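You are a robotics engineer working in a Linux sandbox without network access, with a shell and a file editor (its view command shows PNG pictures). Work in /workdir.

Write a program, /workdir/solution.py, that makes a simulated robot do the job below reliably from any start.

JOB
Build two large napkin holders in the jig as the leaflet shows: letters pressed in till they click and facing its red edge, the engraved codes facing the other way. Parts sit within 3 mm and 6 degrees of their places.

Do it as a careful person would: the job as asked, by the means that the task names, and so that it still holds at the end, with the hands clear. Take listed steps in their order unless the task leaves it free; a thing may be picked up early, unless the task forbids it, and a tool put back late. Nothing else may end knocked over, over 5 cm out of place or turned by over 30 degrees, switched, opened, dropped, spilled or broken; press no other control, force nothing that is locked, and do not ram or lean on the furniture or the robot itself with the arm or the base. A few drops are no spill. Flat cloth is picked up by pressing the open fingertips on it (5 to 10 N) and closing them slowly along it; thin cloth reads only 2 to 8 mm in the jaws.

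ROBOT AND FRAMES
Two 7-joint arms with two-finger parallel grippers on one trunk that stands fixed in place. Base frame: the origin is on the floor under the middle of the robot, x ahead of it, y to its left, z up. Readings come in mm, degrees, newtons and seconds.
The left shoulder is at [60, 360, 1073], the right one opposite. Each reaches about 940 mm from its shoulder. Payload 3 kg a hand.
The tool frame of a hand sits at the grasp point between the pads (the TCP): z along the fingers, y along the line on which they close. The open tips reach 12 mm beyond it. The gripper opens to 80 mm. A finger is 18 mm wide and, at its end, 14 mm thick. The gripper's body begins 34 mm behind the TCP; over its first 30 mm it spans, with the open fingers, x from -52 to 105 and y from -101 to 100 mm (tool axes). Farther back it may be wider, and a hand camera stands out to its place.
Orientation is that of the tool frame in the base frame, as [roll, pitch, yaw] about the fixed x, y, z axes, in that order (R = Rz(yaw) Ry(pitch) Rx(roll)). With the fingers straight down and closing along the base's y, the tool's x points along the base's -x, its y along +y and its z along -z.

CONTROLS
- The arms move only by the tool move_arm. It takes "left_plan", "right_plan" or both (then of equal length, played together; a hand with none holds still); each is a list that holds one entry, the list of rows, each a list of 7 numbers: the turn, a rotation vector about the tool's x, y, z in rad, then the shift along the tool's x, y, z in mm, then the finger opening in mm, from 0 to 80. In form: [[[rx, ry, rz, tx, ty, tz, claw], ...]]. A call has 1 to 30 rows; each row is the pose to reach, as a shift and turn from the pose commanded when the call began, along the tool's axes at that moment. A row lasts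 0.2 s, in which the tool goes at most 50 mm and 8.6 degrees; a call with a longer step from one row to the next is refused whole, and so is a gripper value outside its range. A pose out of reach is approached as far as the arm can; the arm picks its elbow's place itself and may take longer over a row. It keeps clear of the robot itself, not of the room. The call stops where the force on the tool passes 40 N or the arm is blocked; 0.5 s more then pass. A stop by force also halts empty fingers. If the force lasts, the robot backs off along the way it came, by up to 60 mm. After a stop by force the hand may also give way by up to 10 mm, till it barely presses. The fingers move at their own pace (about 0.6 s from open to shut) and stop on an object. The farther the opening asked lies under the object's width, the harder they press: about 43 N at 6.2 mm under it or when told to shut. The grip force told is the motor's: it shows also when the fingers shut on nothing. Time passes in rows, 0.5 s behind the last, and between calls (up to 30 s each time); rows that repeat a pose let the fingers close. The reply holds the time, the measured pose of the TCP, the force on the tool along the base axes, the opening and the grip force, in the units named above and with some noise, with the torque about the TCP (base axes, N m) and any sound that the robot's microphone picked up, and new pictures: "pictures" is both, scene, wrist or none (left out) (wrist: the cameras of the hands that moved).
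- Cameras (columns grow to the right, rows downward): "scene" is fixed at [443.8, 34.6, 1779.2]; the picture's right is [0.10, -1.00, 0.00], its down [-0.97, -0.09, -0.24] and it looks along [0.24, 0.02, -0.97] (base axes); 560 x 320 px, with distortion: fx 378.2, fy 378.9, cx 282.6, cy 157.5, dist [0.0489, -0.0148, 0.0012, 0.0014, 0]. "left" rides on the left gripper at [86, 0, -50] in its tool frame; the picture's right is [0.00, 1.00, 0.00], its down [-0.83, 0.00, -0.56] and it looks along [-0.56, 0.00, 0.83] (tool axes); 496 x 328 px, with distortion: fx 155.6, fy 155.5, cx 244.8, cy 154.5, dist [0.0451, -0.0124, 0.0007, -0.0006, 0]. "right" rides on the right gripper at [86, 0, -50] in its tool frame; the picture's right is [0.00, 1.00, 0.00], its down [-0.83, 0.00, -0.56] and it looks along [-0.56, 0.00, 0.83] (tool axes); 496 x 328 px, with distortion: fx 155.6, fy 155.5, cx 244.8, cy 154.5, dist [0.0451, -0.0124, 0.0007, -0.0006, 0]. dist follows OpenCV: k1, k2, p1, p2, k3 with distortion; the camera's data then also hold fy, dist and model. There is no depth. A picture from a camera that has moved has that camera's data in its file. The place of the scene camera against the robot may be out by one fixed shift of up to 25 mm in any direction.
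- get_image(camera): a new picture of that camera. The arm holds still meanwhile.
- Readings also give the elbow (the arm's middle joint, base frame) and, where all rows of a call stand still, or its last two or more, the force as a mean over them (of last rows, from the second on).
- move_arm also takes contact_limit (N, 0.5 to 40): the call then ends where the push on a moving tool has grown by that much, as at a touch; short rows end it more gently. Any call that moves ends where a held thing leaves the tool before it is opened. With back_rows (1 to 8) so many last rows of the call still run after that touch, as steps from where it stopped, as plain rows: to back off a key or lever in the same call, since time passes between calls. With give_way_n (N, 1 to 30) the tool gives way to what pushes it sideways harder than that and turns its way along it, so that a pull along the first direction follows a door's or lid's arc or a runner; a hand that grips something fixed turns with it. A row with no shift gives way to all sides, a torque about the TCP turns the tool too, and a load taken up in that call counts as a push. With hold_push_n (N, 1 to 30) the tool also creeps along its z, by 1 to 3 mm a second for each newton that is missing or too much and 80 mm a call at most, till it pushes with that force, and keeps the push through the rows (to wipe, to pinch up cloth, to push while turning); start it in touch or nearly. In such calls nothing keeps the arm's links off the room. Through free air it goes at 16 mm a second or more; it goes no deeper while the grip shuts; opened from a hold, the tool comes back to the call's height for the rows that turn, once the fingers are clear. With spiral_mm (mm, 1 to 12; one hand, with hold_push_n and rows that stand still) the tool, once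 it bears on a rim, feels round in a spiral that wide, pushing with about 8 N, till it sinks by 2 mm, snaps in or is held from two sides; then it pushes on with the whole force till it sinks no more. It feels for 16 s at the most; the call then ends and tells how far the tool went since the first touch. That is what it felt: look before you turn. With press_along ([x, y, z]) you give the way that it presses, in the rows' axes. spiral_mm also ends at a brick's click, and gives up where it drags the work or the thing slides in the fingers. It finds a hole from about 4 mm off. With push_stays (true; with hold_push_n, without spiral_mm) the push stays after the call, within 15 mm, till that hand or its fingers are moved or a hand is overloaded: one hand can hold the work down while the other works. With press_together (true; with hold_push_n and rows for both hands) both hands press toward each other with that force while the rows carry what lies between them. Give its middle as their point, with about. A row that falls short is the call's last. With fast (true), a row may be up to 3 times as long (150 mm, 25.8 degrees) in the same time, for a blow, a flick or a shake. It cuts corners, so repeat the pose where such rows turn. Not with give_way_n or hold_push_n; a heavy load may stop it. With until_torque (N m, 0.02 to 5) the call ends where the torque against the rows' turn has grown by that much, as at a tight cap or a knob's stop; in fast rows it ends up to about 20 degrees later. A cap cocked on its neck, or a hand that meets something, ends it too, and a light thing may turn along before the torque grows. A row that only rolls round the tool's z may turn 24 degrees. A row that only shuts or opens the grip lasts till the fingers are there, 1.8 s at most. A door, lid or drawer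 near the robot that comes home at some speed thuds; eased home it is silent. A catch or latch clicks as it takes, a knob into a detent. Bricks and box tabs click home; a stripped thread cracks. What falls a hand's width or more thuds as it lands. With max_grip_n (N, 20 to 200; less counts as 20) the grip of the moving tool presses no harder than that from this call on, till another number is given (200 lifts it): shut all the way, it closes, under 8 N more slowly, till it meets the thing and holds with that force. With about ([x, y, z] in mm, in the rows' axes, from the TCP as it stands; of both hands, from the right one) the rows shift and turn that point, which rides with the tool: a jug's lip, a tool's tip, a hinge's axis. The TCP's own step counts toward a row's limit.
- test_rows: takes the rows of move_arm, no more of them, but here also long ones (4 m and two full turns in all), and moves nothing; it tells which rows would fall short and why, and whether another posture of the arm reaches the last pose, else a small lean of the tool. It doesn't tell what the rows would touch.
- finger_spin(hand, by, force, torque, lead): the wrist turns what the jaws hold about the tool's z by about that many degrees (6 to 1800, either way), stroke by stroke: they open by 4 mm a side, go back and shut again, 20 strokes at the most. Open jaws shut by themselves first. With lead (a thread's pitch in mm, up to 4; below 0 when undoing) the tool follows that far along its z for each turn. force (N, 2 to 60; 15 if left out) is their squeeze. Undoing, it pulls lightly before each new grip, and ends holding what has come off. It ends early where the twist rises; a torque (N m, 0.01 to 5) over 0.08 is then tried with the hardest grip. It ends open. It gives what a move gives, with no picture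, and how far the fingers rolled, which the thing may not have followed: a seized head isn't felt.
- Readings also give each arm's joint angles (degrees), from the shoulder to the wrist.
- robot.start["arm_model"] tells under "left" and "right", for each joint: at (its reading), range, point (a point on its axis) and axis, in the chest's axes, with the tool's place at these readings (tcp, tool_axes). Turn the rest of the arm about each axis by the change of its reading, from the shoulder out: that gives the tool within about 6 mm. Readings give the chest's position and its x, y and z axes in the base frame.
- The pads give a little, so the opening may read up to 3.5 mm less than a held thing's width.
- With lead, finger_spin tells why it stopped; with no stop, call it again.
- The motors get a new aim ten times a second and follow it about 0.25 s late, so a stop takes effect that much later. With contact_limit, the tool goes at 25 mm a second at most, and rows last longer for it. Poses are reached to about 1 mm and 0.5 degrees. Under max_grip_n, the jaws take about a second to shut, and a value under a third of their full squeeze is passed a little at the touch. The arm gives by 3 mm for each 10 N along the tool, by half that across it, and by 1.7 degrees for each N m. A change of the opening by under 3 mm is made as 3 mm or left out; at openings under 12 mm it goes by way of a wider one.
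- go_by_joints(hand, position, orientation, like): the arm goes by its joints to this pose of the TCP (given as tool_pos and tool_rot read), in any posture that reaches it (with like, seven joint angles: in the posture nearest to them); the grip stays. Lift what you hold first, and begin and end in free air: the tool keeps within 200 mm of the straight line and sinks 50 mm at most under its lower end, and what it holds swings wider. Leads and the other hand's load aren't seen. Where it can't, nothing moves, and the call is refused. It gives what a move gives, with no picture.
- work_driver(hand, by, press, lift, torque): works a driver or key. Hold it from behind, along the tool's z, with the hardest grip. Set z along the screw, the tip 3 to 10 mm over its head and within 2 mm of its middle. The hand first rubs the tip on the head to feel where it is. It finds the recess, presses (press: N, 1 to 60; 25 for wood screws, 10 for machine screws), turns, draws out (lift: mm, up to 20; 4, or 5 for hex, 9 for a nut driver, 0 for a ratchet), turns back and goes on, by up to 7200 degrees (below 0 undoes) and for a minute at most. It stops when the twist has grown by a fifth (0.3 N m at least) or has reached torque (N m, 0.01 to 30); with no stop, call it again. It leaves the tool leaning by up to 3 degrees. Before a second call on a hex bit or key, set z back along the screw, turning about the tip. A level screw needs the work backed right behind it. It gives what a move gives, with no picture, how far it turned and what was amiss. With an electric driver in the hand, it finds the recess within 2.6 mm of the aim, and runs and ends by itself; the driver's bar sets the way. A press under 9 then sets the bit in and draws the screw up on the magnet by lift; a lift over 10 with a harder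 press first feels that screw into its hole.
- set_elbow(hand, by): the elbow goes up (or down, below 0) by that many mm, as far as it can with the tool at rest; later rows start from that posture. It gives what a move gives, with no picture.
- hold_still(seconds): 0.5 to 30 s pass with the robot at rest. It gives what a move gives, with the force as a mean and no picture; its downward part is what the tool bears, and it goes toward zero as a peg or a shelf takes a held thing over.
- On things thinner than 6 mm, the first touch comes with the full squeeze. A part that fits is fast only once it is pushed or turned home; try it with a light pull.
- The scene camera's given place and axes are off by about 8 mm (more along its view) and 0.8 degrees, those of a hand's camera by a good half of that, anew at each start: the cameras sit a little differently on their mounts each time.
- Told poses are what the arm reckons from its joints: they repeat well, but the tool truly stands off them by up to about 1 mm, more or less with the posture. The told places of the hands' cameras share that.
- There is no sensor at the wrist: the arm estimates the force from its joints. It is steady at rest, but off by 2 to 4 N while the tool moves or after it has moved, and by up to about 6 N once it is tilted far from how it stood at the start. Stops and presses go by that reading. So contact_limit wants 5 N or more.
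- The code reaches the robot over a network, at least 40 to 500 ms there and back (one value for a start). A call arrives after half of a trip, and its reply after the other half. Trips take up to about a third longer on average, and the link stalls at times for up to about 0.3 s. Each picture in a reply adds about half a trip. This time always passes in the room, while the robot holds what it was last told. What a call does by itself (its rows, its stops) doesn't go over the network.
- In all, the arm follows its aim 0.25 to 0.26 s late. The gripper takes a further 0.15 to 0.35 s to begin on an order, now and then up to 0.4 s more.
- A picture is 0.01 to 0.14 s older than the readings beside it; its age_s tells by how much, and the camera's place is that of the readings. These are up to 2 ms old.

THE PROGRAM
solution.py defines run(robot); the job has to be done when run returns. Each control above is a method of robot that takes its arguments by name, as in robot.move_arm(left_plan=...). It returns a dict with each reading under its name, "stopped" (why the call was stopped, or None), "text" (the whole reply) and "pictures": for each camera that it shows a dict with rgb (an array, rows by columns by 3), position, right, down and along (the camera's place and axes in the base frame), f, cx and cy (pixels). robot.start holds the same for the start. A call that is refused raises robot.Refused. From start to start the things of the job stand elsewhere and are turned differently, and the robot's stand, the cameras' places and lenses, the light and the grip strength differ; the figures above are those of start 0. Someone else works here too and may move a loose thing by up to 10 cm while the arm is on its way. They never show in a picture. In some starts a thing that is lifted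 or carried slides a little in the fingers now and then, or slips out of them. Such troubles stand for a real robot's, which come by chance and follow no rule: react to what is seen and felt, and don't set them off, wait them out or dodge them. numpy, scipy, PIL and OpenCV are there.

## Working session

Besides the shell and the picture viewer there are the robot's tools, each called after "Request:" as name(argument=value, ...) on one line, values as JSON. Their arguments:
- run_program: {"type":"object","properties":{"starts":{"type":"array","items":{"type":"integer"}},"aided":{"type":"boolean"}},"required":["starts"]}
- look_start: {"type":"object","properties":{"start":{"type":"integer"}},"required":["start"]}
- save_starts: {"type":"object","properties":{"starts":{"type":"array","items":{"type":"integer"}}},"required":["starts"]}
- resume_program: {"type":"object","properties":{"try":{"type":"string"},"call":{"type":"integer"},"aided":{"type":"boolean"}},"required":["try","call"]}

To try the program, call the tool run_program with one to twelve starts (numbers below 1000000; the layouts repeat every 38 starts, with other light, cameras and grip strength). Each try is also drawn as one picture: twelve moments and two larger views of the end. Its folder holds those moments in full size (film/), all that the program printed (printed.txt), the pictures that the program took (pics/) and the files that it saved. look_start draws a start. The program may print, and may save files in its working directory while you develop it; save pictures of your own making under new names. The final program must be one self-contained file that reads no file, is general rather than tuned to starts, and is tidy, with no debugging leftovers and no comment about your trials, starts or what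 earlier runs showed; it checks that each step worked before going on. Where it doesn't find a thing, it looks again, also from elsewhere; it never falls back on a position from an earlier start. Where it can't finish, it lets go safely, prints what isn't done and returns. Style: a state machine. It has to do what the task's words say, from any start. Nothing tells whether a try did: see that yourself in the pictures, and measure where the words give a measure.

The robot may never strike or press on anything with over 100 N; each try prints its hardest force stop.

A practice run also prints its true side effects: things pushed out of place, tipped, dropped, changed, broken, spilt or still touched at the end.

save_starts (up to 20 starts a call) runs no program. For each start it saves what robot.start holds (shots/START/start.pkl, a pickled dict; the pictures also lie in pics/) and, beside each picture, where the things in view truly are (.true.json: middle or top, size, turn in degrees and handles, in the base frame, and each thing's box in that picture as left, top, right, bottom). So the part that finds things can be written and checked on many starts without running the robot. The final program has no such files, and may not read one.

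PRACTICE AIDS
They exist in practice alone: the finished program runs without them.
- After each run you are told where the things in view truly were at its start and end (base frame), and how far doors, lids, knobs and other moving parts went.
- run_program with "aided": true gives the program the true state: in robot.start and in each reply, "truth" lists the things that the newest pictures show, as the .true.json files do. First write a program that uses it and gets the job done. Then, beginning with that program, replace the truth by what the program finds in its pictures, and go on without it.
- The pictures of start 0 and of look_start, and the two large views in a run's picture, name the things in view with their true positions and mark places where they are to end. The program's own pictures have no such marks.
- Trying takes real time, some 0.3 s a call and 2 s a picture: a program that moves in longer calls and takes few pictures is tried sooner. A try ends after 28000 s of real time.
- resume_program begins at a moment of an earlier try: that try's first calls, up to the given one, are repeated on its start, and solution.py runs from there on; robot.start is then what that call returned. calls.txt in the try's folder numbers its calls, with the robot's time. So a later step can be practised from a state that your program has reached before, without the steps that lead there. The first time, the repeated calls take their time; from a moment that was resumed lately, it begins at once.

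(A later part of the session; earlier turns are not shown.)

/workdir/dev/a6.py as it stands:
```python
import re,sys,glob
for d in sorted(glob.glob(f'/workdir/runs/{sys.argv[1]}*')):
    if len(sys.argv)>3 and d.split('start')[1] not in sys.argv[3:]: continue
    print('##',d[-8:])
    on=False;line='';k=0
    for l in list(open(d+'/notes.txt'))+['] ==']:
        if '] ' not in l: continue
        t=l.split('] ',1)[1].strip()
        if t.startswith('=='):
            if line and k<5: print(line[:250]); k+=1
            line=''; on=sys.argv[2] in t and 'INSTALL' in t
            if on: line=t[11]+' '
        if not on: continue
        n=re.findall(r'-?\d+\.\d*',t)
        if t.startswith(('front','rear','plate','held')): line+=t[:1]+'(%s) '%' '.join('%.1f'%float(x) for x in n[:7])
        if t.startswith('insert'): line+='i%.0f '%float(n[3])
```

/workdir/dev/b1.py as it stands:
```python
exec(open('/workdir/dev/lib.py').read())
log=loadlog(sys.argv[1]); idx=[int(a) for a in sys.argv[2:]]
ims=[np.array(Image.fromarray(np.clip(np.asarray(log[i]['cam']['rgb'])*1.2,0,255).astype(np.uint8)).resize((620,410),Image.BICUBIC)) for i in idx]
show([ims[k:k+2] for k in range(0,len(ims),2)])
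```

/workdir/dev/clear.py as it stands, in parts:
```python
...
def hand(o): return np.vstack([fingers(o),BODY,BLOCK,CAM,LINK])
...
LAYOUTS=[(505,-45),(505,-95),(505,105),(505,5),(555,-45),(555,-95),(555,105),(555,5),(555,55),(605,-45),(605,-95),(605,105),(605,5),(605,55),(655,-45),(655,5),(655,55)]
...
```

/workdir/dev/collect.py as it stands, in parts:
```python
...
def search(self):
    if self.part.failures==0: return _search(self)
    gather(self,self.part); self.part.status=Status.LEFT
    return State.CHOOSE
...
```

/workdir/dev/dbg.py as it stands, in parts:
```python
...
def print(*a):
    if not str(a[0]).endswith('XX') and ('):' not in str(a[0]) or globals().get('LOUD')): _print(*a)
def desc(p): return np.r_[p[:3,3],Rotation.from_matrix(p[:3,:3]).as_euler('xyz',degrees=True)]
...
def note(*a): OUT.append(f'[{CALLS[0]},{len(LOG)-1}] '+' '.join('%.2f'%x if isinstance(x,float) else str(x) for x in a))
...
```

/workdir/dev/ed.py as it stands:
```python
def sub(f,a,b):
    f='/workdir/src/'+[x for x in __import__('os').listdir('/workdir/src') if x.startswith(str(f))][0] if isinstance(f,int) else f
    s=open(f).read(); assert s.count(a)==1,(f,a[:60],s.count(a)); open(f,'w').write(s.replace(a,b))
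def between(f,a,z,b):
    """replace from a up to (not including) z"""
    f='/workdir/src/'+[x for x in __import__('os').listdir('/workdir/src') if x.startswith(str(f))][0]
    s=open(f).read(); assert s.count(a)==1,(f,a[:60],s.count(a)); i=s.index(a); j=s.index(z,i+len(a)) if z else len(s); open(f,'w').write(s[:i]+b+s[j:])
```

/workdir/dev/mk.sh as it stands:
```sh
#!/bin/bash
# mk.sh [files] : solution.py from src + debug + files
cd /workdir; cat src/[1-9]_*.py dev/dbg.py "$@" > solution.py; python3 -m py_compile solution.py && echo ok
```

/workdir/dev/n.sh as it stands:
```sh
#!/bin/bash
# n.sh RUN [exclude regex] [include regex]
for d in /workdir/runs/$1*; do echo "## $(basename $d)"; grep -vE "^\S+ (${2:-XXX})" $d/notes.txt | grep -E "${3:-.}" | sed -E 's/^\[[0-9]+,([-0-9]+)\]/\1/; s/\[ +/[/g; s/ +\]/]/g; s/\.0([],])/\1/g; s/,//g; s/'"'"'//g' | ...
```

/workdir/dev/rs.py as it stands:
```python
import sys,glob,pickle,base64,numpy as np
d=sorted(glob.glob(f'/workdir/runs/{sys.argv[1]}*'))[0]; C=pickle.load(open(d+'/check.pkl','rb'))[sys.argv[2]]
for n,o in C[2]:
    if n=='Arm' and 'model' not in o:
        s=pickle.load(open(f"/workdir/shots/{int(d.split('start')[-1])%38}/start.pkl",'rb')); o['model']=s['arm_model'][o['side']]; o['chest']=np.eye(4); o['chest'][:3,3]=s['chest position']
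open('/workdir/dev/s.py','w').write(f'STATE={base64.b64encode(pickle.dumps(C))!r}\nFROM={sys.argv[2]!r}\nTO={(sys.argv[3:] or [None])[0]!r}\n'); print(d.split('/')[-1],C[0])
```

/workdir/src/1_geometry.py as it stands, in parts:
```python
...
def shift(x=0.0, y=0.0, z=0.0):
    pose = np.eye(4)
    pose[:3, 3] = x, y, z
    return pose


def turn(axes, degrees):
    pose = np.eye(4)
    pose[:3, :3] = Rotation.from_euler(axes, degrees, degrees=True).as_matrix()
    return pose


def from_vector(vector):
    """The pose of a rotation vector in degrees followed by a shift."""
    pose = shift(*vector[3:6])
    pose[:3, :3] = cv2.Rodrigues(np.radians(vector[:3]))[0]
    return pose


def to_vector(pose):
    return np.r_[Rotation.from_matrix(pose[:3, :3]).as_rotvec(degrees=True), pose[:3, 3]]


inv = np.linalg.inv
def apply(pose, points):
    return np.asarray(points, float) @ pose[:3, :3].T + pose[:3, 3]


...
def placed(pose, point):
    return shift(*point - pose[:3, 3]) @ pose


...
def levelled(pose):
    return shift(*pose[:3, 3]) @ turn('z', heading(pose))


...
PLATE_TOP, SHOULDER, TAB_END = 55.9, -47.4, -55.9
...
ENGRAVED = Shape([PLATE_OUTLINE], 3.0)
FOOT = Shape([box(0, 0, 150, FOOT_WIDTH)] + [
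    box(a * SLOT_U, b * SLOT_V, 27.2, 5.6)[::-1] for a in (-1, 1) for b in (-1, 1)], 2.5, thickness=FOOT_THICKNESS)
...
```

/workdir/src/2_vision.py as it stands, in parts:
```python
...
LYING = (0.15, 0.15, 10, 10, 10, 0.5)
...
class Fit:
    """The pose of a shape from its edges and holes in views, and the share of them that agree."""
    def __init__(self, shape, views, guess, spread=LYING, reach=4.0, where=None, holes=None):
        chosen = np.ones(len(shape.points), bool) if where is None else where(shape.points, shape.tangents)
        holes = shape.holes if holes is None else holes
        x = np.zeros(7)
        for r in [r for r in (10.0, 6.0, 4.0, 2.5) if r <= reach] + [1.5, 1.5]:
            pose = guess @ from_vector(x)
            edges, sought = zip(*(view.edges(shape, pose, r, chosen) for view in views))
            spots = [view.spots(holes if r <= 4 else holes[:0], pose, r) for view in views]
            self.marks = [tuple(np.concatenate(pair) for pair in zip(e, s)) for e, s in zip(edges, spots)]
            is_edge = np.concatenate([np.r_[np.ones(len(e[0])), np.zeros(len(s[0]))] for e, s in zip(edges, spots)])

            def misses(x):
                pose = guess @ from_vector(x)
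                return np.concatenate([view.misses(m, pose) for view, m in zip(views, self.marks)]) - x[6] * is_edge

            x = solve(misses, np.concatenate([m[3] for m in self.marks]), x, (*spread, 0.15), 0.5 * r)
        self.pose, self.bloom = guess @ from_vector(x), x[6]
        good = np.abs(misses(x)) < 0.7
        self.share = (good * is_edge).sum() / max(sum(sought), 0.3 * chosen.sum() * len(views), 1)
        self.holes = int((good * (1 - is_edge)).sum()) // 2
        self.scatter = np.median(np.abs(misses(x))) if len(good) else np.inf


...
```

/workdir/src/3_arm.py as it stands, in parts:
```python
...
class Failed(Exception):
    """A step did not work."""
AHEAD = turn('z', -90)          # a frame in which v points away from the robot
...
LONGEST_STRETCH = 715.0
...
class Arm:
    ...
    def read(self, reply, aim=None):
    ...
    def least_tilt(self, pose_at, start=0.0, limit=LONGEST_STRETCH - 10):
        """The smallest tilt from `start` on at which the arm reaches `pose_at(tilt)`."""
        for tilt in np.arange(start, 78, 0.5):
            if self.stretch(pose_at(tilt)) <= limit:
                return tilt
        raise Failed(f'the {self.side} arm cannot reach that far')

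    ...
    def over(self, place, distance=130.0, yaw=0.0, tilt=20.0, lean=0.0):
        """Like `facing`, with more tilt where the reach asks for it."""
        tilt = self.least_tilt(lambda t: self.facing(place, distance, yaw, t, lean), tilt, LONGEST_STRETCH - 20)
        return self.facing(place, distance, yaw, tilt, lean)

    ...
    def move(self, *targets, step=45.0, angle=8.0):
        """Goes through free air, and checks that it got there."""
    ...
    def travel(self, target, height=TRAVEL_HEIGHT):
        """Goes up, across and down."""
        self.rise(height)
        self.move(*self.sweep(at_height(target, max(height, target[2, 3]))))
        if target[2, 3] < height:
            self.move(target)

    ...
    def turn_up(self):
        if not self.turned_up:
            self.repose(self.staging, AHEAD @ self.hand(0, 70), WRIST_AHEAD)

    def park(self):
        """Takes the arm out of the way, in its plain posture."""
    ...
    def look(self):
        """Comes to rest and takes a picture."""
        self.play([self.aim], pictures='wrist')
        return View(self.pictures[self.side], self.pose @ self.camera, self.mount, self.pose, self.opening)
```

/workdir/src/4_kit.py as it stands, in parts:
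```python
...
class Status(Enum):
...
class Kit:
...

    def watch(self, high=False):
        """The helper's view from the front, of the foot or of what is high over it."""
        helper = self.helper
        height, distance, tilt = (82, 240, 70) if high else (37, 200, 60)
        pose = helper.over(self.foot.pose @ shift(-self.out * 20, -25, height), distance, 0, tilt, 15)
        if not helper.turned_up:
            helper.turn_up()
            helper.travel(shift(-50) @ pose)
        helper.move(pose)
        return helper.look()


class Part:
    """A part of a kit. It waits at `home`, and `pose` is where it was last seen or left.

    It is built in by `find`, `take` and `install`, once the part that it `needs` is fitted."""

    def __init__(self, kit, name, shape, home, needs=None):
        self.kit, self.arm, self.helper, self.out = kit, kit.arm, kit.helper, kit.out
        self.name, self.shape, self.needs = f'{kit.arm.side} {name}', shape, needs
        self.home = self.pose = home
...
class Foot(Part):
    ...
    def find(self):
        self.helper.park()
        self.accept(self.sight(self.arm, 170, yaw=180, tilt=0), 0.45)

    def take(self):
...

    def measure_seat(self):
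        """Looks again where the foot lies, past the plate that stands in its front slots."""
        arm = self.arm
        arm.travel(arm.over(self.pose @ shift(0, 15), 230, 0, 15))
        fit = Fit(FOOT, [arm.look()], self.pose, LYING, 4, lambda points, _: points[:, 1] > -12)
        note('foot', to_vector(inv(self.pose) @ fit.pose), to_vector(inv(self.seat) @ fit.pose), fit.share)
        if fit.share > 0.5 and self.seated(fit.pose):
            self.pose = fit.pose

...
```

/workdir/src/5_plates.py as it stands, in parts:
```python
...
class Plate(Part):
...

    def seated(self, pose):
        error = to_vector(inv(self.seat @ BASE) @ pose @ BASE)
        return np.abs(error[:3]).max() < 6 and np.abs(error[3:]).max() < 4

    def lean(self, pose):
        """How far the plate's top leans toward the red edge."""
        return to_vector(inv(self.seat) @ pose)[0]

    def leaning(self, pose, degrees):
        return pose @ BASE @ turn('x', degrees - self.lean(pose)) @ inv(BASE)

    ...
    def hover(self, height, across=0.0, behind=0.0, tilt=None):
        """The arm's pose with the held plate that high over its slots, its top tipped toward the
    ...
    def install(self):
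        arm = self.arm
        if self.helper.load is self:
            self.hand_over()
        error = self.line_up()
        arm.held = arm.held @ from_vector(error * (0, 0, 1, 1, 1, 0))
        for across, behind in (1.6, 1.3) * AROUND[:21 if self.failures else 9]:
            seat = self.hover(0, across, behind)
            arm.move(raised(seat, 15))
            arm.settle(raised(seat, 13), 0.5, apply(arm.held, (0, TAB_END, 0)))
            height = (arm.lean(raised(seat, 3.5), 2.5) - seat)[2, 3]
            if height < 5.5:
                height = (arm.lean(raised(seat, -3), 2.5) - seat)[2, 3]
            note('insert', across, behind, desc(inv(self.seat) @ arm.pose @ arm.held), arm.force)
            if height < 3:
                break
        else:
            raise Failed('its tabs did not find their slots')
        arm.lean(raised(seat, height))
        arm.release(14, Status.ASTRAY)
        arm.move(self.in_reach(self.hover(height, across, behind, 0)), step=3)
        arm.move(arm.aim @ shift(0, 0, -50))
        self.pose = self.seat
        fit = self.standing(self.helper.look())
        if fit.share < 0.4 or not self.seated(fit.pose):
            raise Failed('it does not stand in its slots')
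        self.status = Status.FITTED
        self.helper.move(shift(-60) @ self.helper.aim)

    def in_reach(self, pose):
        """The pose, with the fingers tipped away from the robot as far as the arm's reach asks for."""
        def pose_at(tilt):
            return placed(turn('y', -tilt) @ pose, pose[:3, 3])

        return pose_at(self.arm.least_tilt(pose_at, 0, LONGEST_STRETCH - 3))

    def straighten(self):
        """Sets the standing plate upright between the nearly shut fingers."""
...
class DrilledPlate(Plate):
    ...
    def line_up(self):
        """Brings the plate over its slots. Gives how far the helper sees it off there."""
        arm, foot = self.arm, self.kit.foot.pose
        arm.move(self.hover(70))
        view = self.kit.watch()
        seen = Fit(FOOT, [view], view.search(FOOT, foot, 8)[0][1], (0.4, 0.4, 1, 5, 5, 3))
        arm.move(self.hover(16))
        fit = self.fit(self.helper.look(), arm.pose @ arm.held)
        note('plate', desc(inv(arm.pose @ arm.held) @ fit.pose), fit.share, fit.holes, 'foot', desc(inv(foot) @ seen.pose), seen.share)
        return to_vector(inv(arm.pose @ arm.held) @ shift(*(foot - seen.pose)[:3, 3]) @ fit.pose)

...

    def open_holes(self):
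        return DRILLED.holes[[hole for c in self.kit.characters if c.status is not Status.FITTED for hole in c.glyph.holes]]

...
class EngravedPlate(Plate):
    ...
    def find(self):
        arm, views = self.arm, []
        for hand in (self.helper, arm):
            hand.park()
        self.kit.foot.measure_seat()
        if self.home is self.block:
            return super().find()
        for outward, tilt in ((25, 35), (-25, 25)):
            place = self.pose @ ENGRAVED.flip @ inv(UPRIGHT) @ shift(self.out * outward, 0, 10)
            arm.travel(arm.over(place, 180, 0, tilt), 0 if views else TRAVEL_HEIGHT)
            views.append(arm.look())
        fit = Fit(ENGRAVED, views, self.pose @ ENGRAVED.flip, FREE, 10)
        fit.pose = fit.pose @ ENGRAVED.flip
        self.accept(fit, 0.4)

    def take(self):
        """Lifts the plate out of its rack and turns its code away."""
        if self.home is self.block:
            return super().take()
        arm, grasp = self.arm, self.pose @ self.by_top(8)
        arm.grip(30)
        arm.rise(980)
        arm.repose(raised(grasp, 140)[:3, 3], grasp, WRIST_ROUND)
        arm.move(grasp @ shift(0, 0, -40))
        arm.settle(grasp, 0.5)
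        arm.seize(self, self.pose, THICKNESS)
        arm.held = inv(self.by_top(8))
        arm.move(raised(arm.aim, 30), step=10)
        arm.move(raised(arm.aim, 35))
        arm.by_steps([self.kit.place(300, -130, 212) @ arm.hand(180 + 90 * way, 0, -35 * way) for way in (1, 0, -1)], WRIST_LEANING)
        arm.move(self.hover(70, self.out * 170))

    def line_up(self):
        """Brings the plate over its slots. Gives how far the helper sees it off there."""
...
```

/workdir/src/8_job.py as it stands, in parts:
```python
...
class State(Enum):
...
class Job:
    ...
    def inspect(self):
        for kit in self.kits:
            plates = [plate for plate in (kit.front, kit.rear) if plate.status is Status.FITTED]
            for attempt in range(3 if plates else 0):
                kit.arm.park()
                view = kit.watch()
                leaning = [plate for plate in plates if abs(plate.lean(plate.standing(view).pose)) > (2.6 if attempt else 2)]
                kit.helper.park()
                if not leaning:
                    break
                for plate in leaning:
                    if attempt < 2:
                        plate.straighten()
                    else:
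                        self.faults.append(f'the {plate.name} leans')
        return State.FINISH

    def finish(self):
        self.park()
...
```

```bash
cd /workdir; for s in 9 26 11 19; do W=160 dev/n.sh 074_start$s 'joints|seize|== (TAKE|INSTALL|RECO)' | awk '/engraved/{e=1} /^##/{print} e' | grep -v "find " | head -24; done; python3 dev/a6.py 074 engraved | cut -c1-150
```

```text
## 074_start9
109 == FIND:left_engraved_plate 1670
110 foot [-0.02 0.03 -0.5 -1.64 -0.62 0.32] [0.21 0.07 -0.49 -0.96 -0.19 1.26] 1.00
113 front [0.27 0.5 -0.75 0.1 -0.18 0.1] 0.59 0
113 rear [-1.38 0.96 -1.52 0.04 -0.27 -0.5] 0.52
113 insert 0.00 0.00 [0.31 0.04 0.02 -0. 0.03 -0.1] [-2.2 1.8 6.3]
114 rear [2.39 0.71 -0.22 -0.14 -0.03 -0.36] 0.74
114 == FIND:right_engraved_plate 1769
115 foot [-0.01 0.04 0.44 -0.41 -0.49 0.5] [-0.03 -0.2 0.46 -0.75 -0.79 0.73] 0.99
118 front [-0.68 9.64 6.2 7.66 0.47 -0.62] 0.59 0
118 rear [-8.38 -1.37 1.48 -0.02 -0.19 -0.31] 0.42
118 insert 0.00 0.00 [0.29 -1.78 0.06 -0.08 -0.02 -0.16] [-0.2 3.4 1.1]
119 rear [3.76 7.23 -0.3 -0.62 0.03 -0.43] 0.72
119 FAILED INSTALL right engraved plate it does not stand in its slots
119 == SEARCH:right_engraved_plate 1865
121 GATHER right engraved plate lost [94. 19. 57.] lies [100. 21. 65.] 90.00 90
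125 == INSPECT 1925
126 front [0.06 1.2 -1.22 0.87 0.05 -0.17] 0.68 0
126 rear [0.61 0.65 -0.65 -1.39 -0.07 -0.03] 0.80
127 front [0.1 -0.73 -0.7 0.79 0.09 -0.02] 0.64 0
127 == FINISH 1973
## 074_start26
106 == FIND:left_engraved_plate 1656
107 foot [-0.01 -0.03 -0.23 -0.34 0.34 0.06] [-0.21 0.1 -0.41 -0.42 -0.44 0.59] 1.00
110 front [-0.21 -2.21 -1.57 -1.63 -0.09 0.03] 0.66 0
110 rear [-1.78 -0.86 -0.02 -0. 0.03 -0.22] 0.40
110 insert 0.00 0.00 [-0.29 1.78 -0.83 0. 0.13 0.15] [-1.6 -1.3 6.5]
111 rear [0.03 -0.49 -0.14 -0.36 -0.01 0.17] 0.71
111 == FIND:right_engraved_plate 1748
112 foot [-0.02 -0.01 0.49 -0.69 -0.03 0.21] [-0.23 -0.05 0.4 -0.34 -0.11 0.72] 1.00
115 front [-1.17 -2.14 0.15 -2.28 -0.02 0.04] 0.74 0
115 rear [-0.68 -1.01 -2.94 0.03 0.51 -0.24] 0.53
115 insert 0.00 0.00 [0.18 0.65 -0.24 -0.16 0.02 -0.38] [-1.9 0.1 5.6]
116 rear [-0.91 2.62 0.16 0.12 -0.05 -6.35] 0.42
116 FAILED INSTALL right engraved plate it does not stand in its slots
116 == SEARCH:right_engraved_plate 1837
118 GATHER right engraved plate lost [95. 19. 57.] lies [95. 22. 58.] 91.00 90
122 == INSPECT 1895
123 front [0.25 -0.18 -3. 2.01 -0.21 0.32] 0.67 0
123 rear [0.46 0.58 0.1 0.05 0.07 0.13] 0.72
124 front [0.07 -0.69 -1.38 -0.27 0.03 0.09] 0.59 0
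124 rear [0.53 -1.43 -1.35 -2.45 -0.16 0.14] 0.74
125 front [0.56 1. -0.9 2.66 0.38 -0.33] 0.77 0
126 front [0.74 0.92 -0.68 2.84 0.35 -0.43] 0.77 0
127 front [0.52 0.71 -0.84 2.43 0.31 -0.31] 0.77 0
## 074_start11
110 == FIND:left_engraved_plate 1831
111 foot [-0.01 -0.03 -0.73 -0.71 0.04 0.4] [0.22 0.09 -0.63 -0.24 -0.39 1.09] 1.00
114 front [-0.15 -1. -2.67 0.76 -0.33 0.15] 0.72 0
114 rear [-0.72 0.04 2.69 0.16 0.31 -0.52] 0.49
114 insert 0.00 0.00 [-0.21 0.99 -0.83 -0.08 0.04 -0.17] [0. -0.1 6.5]
115 rear [-0.82 -0.38 -0.29 -0.8 -0.03 -0.1] 0.72
115 == FIND:right_engraved_plate 1932
116 foot [-0. 0.02 0.18 -0.66 0.23 0.16] [-0.32 -0.01 0.28 -0.44 -0.1 0.27] 1.00
119 front [-0.18 -3.74 -0.89 -3.86 0.02 -0.11] 0.45 0
119 rear [-1.75 -1.94 -0.03 -0. -0.01 -1.43] 0.29
119 insert 0.00 0.00 [0.33 10.59 -1.21 0. -0.16 -0.3] [1. -3.4 8.6]
119 insert -1.60 0.00 [-0.88 10.49 -1.03 0.08 -0.22 -0.3] [0.8 -2.5 10.8]
119 insert 1.60 0.00 [1.74 1.97 -0.67 -0.08 -0.2 0.2] [0.8 -2.2 8.5]
120 rear [5.47 -1.24 0.48 0.63 -0.06 -0.46] 0.49
120 FAILED INSTALL right engraved plate it does not stand in its slots
120 == SEARCH:right_engraved_plate 2064
122 GATHER right engraved plate lost [94. 19. 57.] lies [95. 22. 57.] 90.00 90
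126 == INSPECT 2130
127 front [-0.12 -0.57 -1.46 0.2 0.15 -0.16] 0.69 0
127 rear [0.19 -0.44 -0.32 -0.79 -0.02 -0.12] 0.72
128 front [-0.23 0.98 -0.01 1.74 0.12 -0.24] 0.51 0
128 == FINISH 2181
## 074_start19
81 == FIND:left_engraved_plate 1184
82 foot [-0.01 -0.03 -0.49 -0.82 0.4 0.22] [-0.35 -0.19 -0.56 -0.68 0.2 0.99] 1.00
85 front [-0.57 0.34 0.3 0.42 -0.3 0.09] 0.78 0
85 rear [5.52 1.45 6.29 0.31 0.62 -0.44] 0.57
85 insert 0.00 0.00 [0.36 10.23 -0.52 0.16 -0.23 -0.13] [-3.5 1.2 8.9]
85 insert -1.60 0.00 [-1.64 10.14 -0.45 0. -0.15 -0.13] [-3.7 1.4 8.8]
85 insert 1.60 0.00 [2.26 10.24 -0.81 0.08 -0.19 -0.13] [-3.7 0.5 9.3]
85 insert 0.00 -1.30 [0.37 10.14 0.56 -0.08 -0.21 -0.13] [-2.7 0.3 9.6]
85 insert 0.00 1.30 [0.85 10.24 -2.05 -0.08 -0.21 -0.13] [-5.7 1.8 8.6]
85 insert -1.60 -1.30 [-1.64 10.44 0.55 0. -0.25 -0.13] [-3.7 0.6 8.7]
85 insert -1.60 1.30 [-0.95 10.34 -1.93 -0.08 -0.21 -0.13] [-5. 0.2 7.7]
85 insert 1.60 -1.30 [2.27 10.13 0.87 0.16 -0.23 -0.13] [-2.5 -1.5 8.6]
85 insert 1.60 1.30 [1.95 10.24 -2.18 0. -0.15 -0.13] [-4.4 1.8 11.4]
86 front [-0.72 0.87 -0.14 0.14 -0.25 0.22] 0.83 0
86 rear [-5.79 -1.64 0.97 -0.07 0.14 0.09] 0.54
86 insert 0.00 0.00 [0.58 -0.38 -0.41 -0.16 0.23 -0.07] [-5.1 0.1 2.7]
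87 rear [-0.86 0.6 -0.32 -0.46 -0.05 -0.13] 0.78
87 == INSPECT 1392
88 front [-1.27 0.53 -0.02 0.38 0.23 0.03] 0.83 0
88 rear [-1.07 0.33 -0.64 -0.07 -0.11 0.15] 0.85
88 == FINISH 1414
## 4_start1
l f(-0.3 -0.9 -1.1 0.2 -0.3 0.4 0.9) r(0.3 -0.4 0.3 0.1 -0.1 -0.5 0.6) i1 r(-1.2 -0.4 -0.1 -0.7 0.0 0.1 0.8) 
r f(0.4 8.0 5.6 5.4 0.5 -0.8 0.8) r(-1.8 -0.2 -0.0 -0.0 -0.2 -0.7 0.6) i-3 r(-0.1 -0.4 -0.0 -0.2 0.0 -0.7 0.8) 
## _start10
l f(-0.4 -0.7 -1.1 -1.0 -0.2 0.1 0.8) r(-0.3 -1.0 0.1 -0.0 -0.0 -0.3 0.5) i1 r(-1.2 0.3 -0.1 -0.3 -0.0 0.1 0.7) 
## _start11
l f(-0.1 -1.0 -2.7 0.8 -0.3 0.1 0.7) r(-0.7 0.0 2.7 0.2 0.3 -0.5 0.5) i1 r(-0.8 -0.4 -0.3 -0.8 -0.0 -0.1 0.7) 
r f(-0.2 -3.7 -0.9 -3.9 0.0 -0.1 0.5) r(-1.8 -1.9 -0.0 -0.0 -0.0 -1.4 0.3) i11 i10 i2 r(5.5 -1.2 0.5 0.6 -0.1 -0.5 0.5) 
## _start12
l f(0.3 -0.6 0.8 -0.4 -0.3 0.1 0.8) r(-0.8 0.2 0.0 -0.0 -0.0 -0.2 0.7) i0 r(0.5 -1.4 -0.6 -0.5 -0.1 -0.2 0.9) 
r f(0.3 -1.2 -1.4 -0.1 0.3 -0.1 0.8) r(-3.6 -2.1 -0.3 0.0 0.1 -0.1 0.6) i1 r(-0.3 -1.4 -0.8 -1.9 0.1 -0.2 0.9) 
## _start13
l f(0.6 -2.8 0.9 -0.6 -0.2 0.2 0.6) r(-0.5 -0.6 0.0 0.0 -0.0 -0.6 0.4) i2 r(0.5 -0.8 -0.1 -0.3 -0.0 0.5 0.7) 
r f(-0.2 -3.6 -0.9 -2.7 0.3 -0.1 0.7) r(-0.5 -1.1 0.0 0.0 0.1 -0.9 0.5) i3 r(-1.3 -1.9 -0.3 -0.9 0.0 -0.5 0.8) 
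## _start19
l f(-0.6 0.3 0.3 0.4 -0.3 0.1 0.8) r(5.5 1.4 6.3 0.3 0.6 -0.4 0.6) i10 i10 i10 i10 i10 i10 i10 i10 i10 
l f(-0.7 0.9 -0.1 0.1 -0.2 0.2 0.8) r(-5.8 -1.6 1.0 -0.1 0.1 0.1 0.5) i-0 r(-0.9 0.6 -0.3 -0.5 -0.1 -0.1 0.8) 
## _start26
l f(-0.2 -2.2 -1.6 -1.6 -0.1 0.0 0.7) r(-1.8 -0.9 -0.0 -0.0 0.0 -0.2 0.4) i2 r(0.0 -0.5 -0.1 -0.4 -0.0 0.2 0.7) 
r f(-1.2 -2.1 0.1 -2.3 -0.0 0.0 0.7) r(-0.7 -1.0 -2.9 0.0 0.5 -0.2 0.5) i1 r(-0.9 2.6 0.2 0.1 -0.1 -6.3 0.4) 
## 4_start3
l f(1.3 -0.6 -1.1 -0.9 0.0 0.4 0.8) r(-0.3 -0.3 -0.7 0.0 -0.1 -0.4 0.6) i1 r(3.1 0.1 -0.3 -0.3 -0.1 0.1 0.8) 
## 4_start4
l f(0.9 1.9 1.1 2.4 0.0 -0.3 0.9) r(-0.0 2.4 -0.4 -0.0 -0.1 -0.5 0.6) i0 r(-0.0 1.1 -0.6 -0.9 -0.1 -0.3 0.8) 
r f(-0.1 -2.7 -1.0 -0.5 0.3 -0.3 0.8) r(-0.8 -3.0 0.1 0.0 0.0 -0.4 0.6) i1 r(-1.3 -1.8 -0.0 -0.3 0.1 -0.5 0.8) 
## 4_start5
l f(0.9 -0.2 4.5 3.5 -0.2 0.3 0.8) r(-0.7 -0.4 0.2 0.0 -0.0 0.3 0.7) i7 i-1 r(0.4 -1.3 -0.5 -0.1 -0.1 0.5 0.9) 
r f(0.2 -0.7 -0.7 -0.8 0.5 -0.3 1.0) r(1.4 -0.3 -0.7 0.0 0.2 1.2 0.7) i1 r(0.6 -1.1 -1.2 -2.4 0.1 -0.3 0.9) 
## 4_start8
l f(1.3 0.9 -1.1 0.6 -0.2 0.2 0.9) r(-0.3 1.0 -0.1 -0.1 -0.0 0.1 0.8) i0 r(1.7 1.2 0.1 -0.6 0.0 0.0 0.9) 
r f(-1.4 -3.4 -0.5 -3.5 0.8 -0.8 0.8) r(-2.4 -2.4 0.1 0.0 0.2 0.2 0.6) i2 r(-2.4 -1.5 -0.2 -0.6 0.1 -0.5 0.8) 
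## 4_start9
l f(0.3 0.5 -0.8 0.1 -0.2 0.1 0.6) r(-1.4 1.0 -1.5 0.0 -0.3 -0.5 0.5) i0 r(2.4 0.7 -0.2 -0.1 -0.0 -0.4 0.7) 
r f(-0.7 9.6 6.2 7.7 0.5 -0.6 0.6) r(-8.4 -1.4 1.5 -0.0 -0.2 -0.3 0.4) i-2 r(3.8 7.2 -0.3 -0.6 0.0 -0.4 0.7) 
```

```bash
cd /workdir; cat > dev/b3.py <<'EOF'
exec(open('/workdir/dev/clear.py').read())
for F,cy in LAYOUTS:
  for arm in (L,R):
    foot=shift(F+200,cy+arm.sign*95,757)@AHEAD; out=[]
    for v in (15,0):
        p=arm.over(foot@shift(0,v),230,0,15); out.append(apply(inv(foot)@p,arm.camera[:3,3]).round())
    # camera right above
    def at(t,lean=0,h=235): 
        o=foot@arm.hand(0,t,lean); return placed(o,apply(foot,(0,0,h))-o[:3,:3]@arm.camera[:3,3])
    t=arm.least_tilt(at,15,LONGEST_STRETCH-10)
    if F>600: print(F,cy,arm.side,out,t,apply(inv(foot),at(t)[:3,3]).round())
EOF
python3 dev/b3.py
```

```text
605 -45 left [array([  1.,  32., 232.]), array([  1.,  17., 232.])] 15.0 [ -1. -70. 164.]
605 -45 right [array([ -1.,  32., 231.]), array([ -1.,  17., 231.])] 15.0 [  1. -70. 164.]
605 -95 left [array([  1.,  32., 232.]), array([  1.,  17., 232.])] 15.0 [ -1. -70. 164.]
605 -95 right [array([ -1.,  32., 231.]), array([ -1.,  17., 231.])] 15.0 [  1. -70. 164.]
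605 105 left [array([  1.,  32., 232.]), array([  1.,  17., 232.])] 15.0 [ -1. -70. 164.]
605 105 right [array([ -1.,  32., 231.]), array([ -1.,  17., 231.])] 15.0 [  1. -70. 164.]
605 5 left [array([  1.,  32., 232.]), array([  1.,  17., 232.])] 15.0 [ -1. -70. 164.]
605 5 right [array([ -1.,  32., 231.]), array([ -1.,  17., 231.])] 15.0 [  1. -70. 164.]
605 55 left [array([  1.,  32., 232.]), array([  1.,  17., 232.])] 15.0 [ -1. -70. 164.]
605 55 right [array([ -1.,  32., 231.]), array([ -1.,  17., 231.])] 15.0 [  1. -70. 164.]
655 -45 left [array([  1.,  32., 232.]), array([  1.,  17., 232.])] 15.0 [ -1. -70. 164.]
655 -45 right [array([ -1.,  32., 231.]), array([ -1.,  17., 231.])] 15.0 [  1. -70. 164.]
655 5 left [array([  1.,  32., 232.]), array([  1.,  17., 232.])] 15.0 [ -1. -70. 164.]
655 5 right [array([ -1.,  32., 231.]), array([ -1.,  17., 231.])] 15.0 [  1. -70. 164.]
655 55 left [array([  1.,  32., 232.]), array([  1.,  17., 232.])] 15.0 [ -1. -70. 164.]
655 55 right [array([ -1.,  32., 231.]), array([ -1.,  17., 231.])] 15.0 [  1. -70. 164.]
```

```bash
cd /workdir; cat > /tmp/e.py <<'EOF'
exec(open('/workdir/dev/ed.py').read())
between(4,"    def watch(self, high=False):","class Part:",'''    def watch(self, height=37.0, tilt=60.0, lean=15.0):
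        """The helper's view from the front, of a place that high over the foot."""
        helper = self.helper
        pose = helper.over(self.foot.pose @ shift(-self.out * 20, -25, height), 200, 0, tilt, lean)
        if not helper.turned_up:
            helper.turn_up()
            helper.travel(shift(-50) @ pose)
        helper.move(pose)
        return helper.look()

    def overhead(self):
        """The arm's view from right above the foot, between the plates."""
        arm = self.arm
        self.helper.park()
        arm.travel(arm.over(levelled(self.foot.pose) @ shift(0, -17), 235, 0, 15), 920)
        return arm.look()


''')
between(4,"    def measure_seat(self):","    def seated(self, pose):",'''    def measure_seat(self):
        """Looks again where the foot lies, past the plate that stands in its front slots."""
        fit = Fit(FOOT, [self.kit.overhead()], self.pose, LYING, 4, lambda points, _: points[:, 1] > -12)
        note('foot', to_vector(inv(self.pose) @ fit.pose), to_vector(inv(self.seat) @ fit.pose), fit.share)
        if fit.share > 0.5 and self.seated(fit.pose):
            self.pose = fit.pose

''')
sub(3,"np.arange(start, 78, 0.5)","np.arange(start, max(start + 5, 70), 0.5)")
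between(5,"    def seated(self, pose):","    def lean(self, pose):",'''    def stands(self, view):
        """Whether the view from above shows the plate in its slots. If so, its pose is noted."""
        shape, flip = (self.shape, np.eye(4)) if self.slot_v > 0 else (self.shape.back, self.shape.flip)
        fits = [Fit(shape, [view], self.leaning(self.seat, lean) @ flip, (1.5, 0.7, 1, 3, 3, 1.5), 6, above_foot, ()) for lean in (-4, 0, 4)]
        fit = max(fits, key=lambda fit: fit.share)
        u, v, w = apply(inv(self.seat) @ fit.pose @ flip, (0, PLATE_TOP, 0)) - (0, PLATE_TOP, 0)
        note('stands', self.name, u, v, w, fit.share)
        if fit.share < 0.5 or max(abs(u), abs(v)) > 4:
            return False
        self.pose = self.leaning(self.seat, np.degrees(w / (PLATE_TOP - SHOULDER)))
        return True

''')
between(5,"        error = self.line_up()","        for across, behind in","        self.line_up()\n")
sub(5,"            if height < 3:\n","            if -2.2 < height < 3.5:\n")
between(5,"        self.pose = self.seat\n        fit = self.standing","    def in_reach",'''        if not self.stands(self.kit.overhead()):
            raise Failed('it does not stand in its slots')
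        self.status = Status.FITTED

''')
between(5,'''        """Brings the plate over its slots. Gives how far the helper sees it off there."""
        arm, foot''',"    def open_holes",'''        """Brings the plate over its slots, where the helper sees it together with the foot."""
        arm, foot = self.arm, self.kit.foot.pose
        arm.move(self.hover(70))
        view = self.kit.watch()
        seen = Fit(FOOT, [view], view.search(FOOT, foot, 8)[0][1], (0.4, 0.4, 1, 5, 5, 3))
        arm.move(self.hover(16))
        fit = self.fit(self.helper.look(), arm.pose @ arm.held)
        note('plate', desc(inv(arm.pose @ arm.held) @ fit.pose), fit.share, fit.holes, 'foot', desc(inv(foot) @ seen.pose), seen.share)
        error = to_vector(inv(arm.pose @ arm.held) @ shift(*(foot - seen.pose)[:3, 3]) @ fit.pose)
        arm.held = arm.held @ from_vector(error * (0, 0, 1, 1, 1, 0))

''')
between(5,'''        """Brings the plate over its slots. Gives how far the helper sees it off there."""
        arm, front''',"",'''        """Shows the plate to the helper over the one in front, to see whether it has slid, and lowers it behind that."""
        arm = self.arm
        if apply(inv(self.seat), arm.aim[:3, 3])[2] > 30:
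            arm.move(self.hover(130, 0, -75))
        arm.move(self.hover(130))
        view = self.kit.watch(175, 88, 0)
        fit = max((Fit(ENGRAVED, [view], arm.pose @ arm.held @ turn('z', roll), (0.5, 0.5, 5, 5, 5, 1), 10) for roll in (0, -7, 7)), key=lambda fit: fit.share)
        error = to_vector(inv(arm.pose @ arm.held) @ fit.pose) * (0, 0, 1, 1, 1, 0)
        note('rear', desc(inv(arm.pose @ arm.held) @ fit.pose), fit.share)
        if fit.share > 0.5 and (np.abs(error[2:5]) > (1.3, 2, 2.5)).any():
            arm.held = arm.held @ from_vector(error)
''')
sub(5,"        arm.move(self.hover(70, self.out * 170))","        arm.move(self.hover(130, self.out * 170))")
sub(5,'''        for hand in (self.helper, arm):
            hand.park()
        self.kit.foot.measure_seat()''','''        self.helper.park()
        arm.park()
        self.kit.foot.measure_seat()''')
sub(2,"        holes = shape.holes if holes is None else holes\n","        holes = shape.holes if holes is None else np.reshape(holes, (-1, 3))\n")
between(8,"            for attempt in range(3 if plates else 0):","        return State.FINISH\n\n    def finish",'''            for attempt in range(3 if plates else 0):
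                view = kit.overhead()
                self.faults += [f'the {plate.name} is not seen in its slots' for plate in plates if not plate.stands(view)]
                plates = [plate for plate in plates if abs(plate.lean(plate.pose)) > (2.4 if attempt else 1.6)]
                if not plates:
                    break
                for plate in plates:
                    if attempt < 2:
                        plate.straighten()
                    else:
                        self.faults.append(f'the {plate.name} leans')
''')
EOF
python3 /tmp/e.py; grep -n "\.seated\|standing" src/*.py; python3 dev/rs.py 074_start9 FIND:left_engraved_plate; dev/mk.sh dev/s.py
```

```text
src/4_kit.py:217:        if not self.seated(self.pose):
src/4_kit.py:225:        if fit.share > 0.5 and self.seated(fit.pose):
src/5_plates.py:144:        """Sets the standing plate upright between the nearly shut fingers."""
src/5_plates.py:181:        """The standing plate as this view of the arm's camera shows it, sought at these leans."""
src/6_chars.py:15:    One that lies too near the standing plate for the hand is first `moved` along its rails."""
074_start9 896
ok
```

Request:
resume_program(try="074_start9", call=896, aided=true)

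```text
start 9: the program ran to its end; ended at 3033 s after 539 calls; force stops 0; side effects: none; picture: runs/075_start9/film.png
truly, at the start (base frame, mm): large slotted foot middle [505.0, 220.0, 758.0], turned -90.0 degrees; large engraved plate middle [595.0, 220.0, 804.0], turned -90.0 degrees; large drilled plate middle [728.0, 220.0, 797.0], turned -90.0 degrees; large slotted foot middle [505.0, -410.0, 758.0], turned -90.0 degrees; large engraved plate middle [595.0, -410.0, 804.0], turned -90.0 degrees; large drilled plate middle [728.0, -410.0, 797.0], turned -90.0 degrees; large letter k middle [576.0, 46.0, 755.0], turned -90.0 degrees; large letter n middle [576.0, -26.0, 755.0], turned -90.0 degrees; large digit eight middle [508.0, 10.0, 755.0], turned -90.0 degrees; large digit five middle [508.0, 62.0, 755.0], turned -90.0 degrees; large digit eight middle [508.0, -42.0, 755.0], turned -90.0 degrees; large letter k middle [576.0, -236.0, 755.0], turned -90.0 degrees; large letter n middle [576.0, -164.0, 755.0], turned -90.0 degrees; large digit eight middle [508.0, -148.0, 755.0], turned -90.0 degrees; large digit five middle [508.0, -252.0, 755.0], turned -90.0 degrees; large digit eight middle [508.0, -200.0, 755.0], turned -90.0 degrees
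truly, at the end (base frame, mm): large slotted foot middle [705.0, 0.0, 753.0], turned -90.0 degrees; large engraved plate middle [727.0, 1.0, 806.0], turned 90.0 degrees; large drilled plate middle [683.0, -190.0, 805.0], turned -90.0 degrees; large slotted foot middle [705.0, -190.0, 753.0], turned -90.0 degrees; large engraved plate middle [563.0, -160.0, 758.0], turned 63.0 degrees; large drilled plate middle [683.0, 1.0, 805.0], turned -90.0 degrees; large letter k middle [680.0, 22.0, 830.0], turned -90.0 degrees; large letter n middle [679.0, -18.0, 830.0], turned -90.0 degrees; large digit eight middle [680.0, 24.0, 785.0], turned -90.0 degrees; large digit five middle [680.0, 2.0, 785.0], turned -90.0 degrees; large digit eight middle [679.0, -21.0, 785.0], turned -90.0 degrees; large letter k middle [680.0, -170.0, 830.0], turned -90.0 degrees; large letter n middle [680.0, -209.0, 830.0], turned -90.0 degrees; large digit eight middle [680.0, -212.0, 785.0], turned -90.0 degrees; large digit five middle [680.0, -190.0, 785.0], turned -90.0 degrees; large digit eight middle [680.0, -167.0, 785.0], turned -90.0 degrees
Not done: the right engraved plate is not fitted
```

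```bash
cd /workdir; W=160 dev/n.sh 075 'joints|seize' | head -50; python3 dev/b1.py 075 3 4 8 9
```

```text
## 075_start9
-1 == FIND:left_engraved_plate 1670
0 foot [-0.02 0.02 -0.69 -1.73 -0.58 -0.03] [0.22 0.06 -0.68 -1.05 -0.15 0.91] 1.00
2 find left engraved plate [0.22 -0.63 0.42 0.26 0.13 0.52] 0.72 0
2 == TAKE:left_engraved_plate 1698
2 == INSTALL:left_engraved_plate 1729
3 rear [2.9 6.59 5.74 -0.93 0.19 -0.5] 0.34
3 insert 0.00 0.00 [0.1 -0.42 -0.4 -0.08 0.27 0.4] [-2. -1. 2.]
4 stands left engraved plate 0.93 -1.65 -0.44 0.64
4 == FIND:right_engraved_plate 1774
5 foot [0. 0.02 0.57 -0.82 -0.32 0.57] [-0.01 -0.21 0.59 -1.17 -0.61 0.79] 1.00
7 find right engraved plate [4.25 0.92 -0.13 -0.24 0.16 0.4] 0.53 0
7 == TAKE:right_engraved_plate 1792
7 == INSTALL:right_engraved_plate 1825
8 rear [-13.99 3.41 6.02 -1.38 -0.06 -0.58] 0.21
8 insert 0.00 0.00 [0.48 10.6 -1.02 0.16 -0.02 -0.4] [1. 2.2 9.]
8 insert -1.60 0.00 [-1.52 10.3 -0.96 0.25 -0.08 -0.4] [-3.1 3. 9.8]
8 insert 1.60 0.00 [1.78 10.4 -1.23 0.25 -0.08 -0.4] [-0.7 2.4 9.3]
8 insert 0.00 -1.30 [-0.13 10.4 -0.34 0.25 -0.08 -0.4] [-1.8 2.9 10.9]
8 insert 0.00 1.30 [0.16 10.33 -2.44 0.25 -0.08 -0.2] [-1.4 3.5 10.8]
8 insert -1.60 -1.30 [-1.43 10.5 0.06 0.16 -0.02 -0.4] [-1.3 3.3 10.4]
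8 insert -1.60 1.30 [-1.54 10.53 -2.56 0.25 -0.08 -0.2] [-0.3 3.2 9.1]
8 insert 1.60 -1.30 [1.66 10.2 0.49 0.25 -0.18 -0.4] [0.2 1.2 9.]
8 insert 1.60 1.30 [1.54 10.35 -2.47 0.08 -0.17 -0.1] [-2.2 3.1 10.7]
8 FAILED INSTALL right engraved plate its tabs did not find their slots
8 == RECOVER:right_engraved_plate 1932
8 == INSTALL:right_engraved_plate+ 1934
9 rear [-14.43 2.99 6.06 -1.34 -0.06 -0.42] 0.23
9 insert 0.00 0.00 [0.28 10.1 -0.74 0.25 -0.08 -0.4] [-0.9 2.2 10.1]
9 insert -1.60 0.00 [-1.54 10.11 -0.86 0.25 -0.08 -0.3] [-0.8 0.4 8.9]
9 insert 1.60 0.00 [1.38 9.9 -0.9 0.16 -0.12 -0.4] [-0.8 1.6 9.3]
9 insert 0.00 -1.30 [0.37 10.1 0.26 0.25 -0.08 -0.4] [-0.3 1.1 8.2]
9 insert 0.00 1.30 [-0.14 10.23 -2.35 0.25 -0.08 -0.2] [-0.1 4.6 8.8]
9 insert -1.60 -1.30 [-1.45 10.21 0.04 0.25 -0.08 -0.3] [0.3 1.9 9.7]
9 insert -1.60 1.30 [-1.22 10.22 -2.34 0.16 -0.02 -0.3] [-0.9 2.4 12.6]
9 insert 1.60 -1.30 [2.17 9.8 0.11 0.16 -0.12 -0.4] [0.1 3.5 10.2]
9 insert 1.60 1.30 [1.44 9.95 -2.5 0.16 -0.12 -0.1] [0. 3.6 8.8]
9 insert -3.20 0.00 [-3.04 9.91 -1.27 0.25 -0.08 -0.3] [0.1 1.8 10.7]
9 insert 3.20 0.00 [3.18 9.9 -1.38 0.16 -0.12 -0.4] [0.5 2.6 10.]
9 insert 0.00 -2.60 [0.51 9.95 1.41 0.08 -0.07 -0.1] [-1. 3.6 10.6]
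9 insert 0.00 2.60 [-0.25 9.95 -3.5 0.08 -0.07 -0.1] [-1.5 1.9 9.8]
9 insert -3.20 -1.30 [-3.15 9.71 0.53 0.25 -0.08 -0.3] [0.1 1.9 9.1]
9 insert -3.20 1.30 [-3.36 9.84 -2.18 0.25 -0.08 -0.1] [-0.6 4.1 12.]
9 insert 3.20 -1.30 [3.79 9.69 -0.08 0.16 -0.12 -0.5] [-0.2 2.5 9.5]
9 insert 3.20 1.30 [3.24 10.05 -2.65 0.08 -0.17 -0.1] [-1.2 5.3 9.5]
9 insert -1.60 -2.60 [-0.94 9.6 1.65 0.25 -0.08 -0.4] [-0.5 2.8 9.3]
9 insert -1.60 2.60 [-1.85 10.04 -3.75 0.25 -0.18 -0.1] [-2.5 3.2 9.6]
9 insert 1.60 -2.60 [1.82 9.73 1.77 0.25 -0.08 -0.2] [-0.4 2.7 9.5]
9 insert 1.60 2.60 [1.25 9.65 -3.38 0.08 -0.07 -0.1] [0.5 1.7 9.1]
9 FAILED INSTALL right engraved plate its tabs did not find their slots
```

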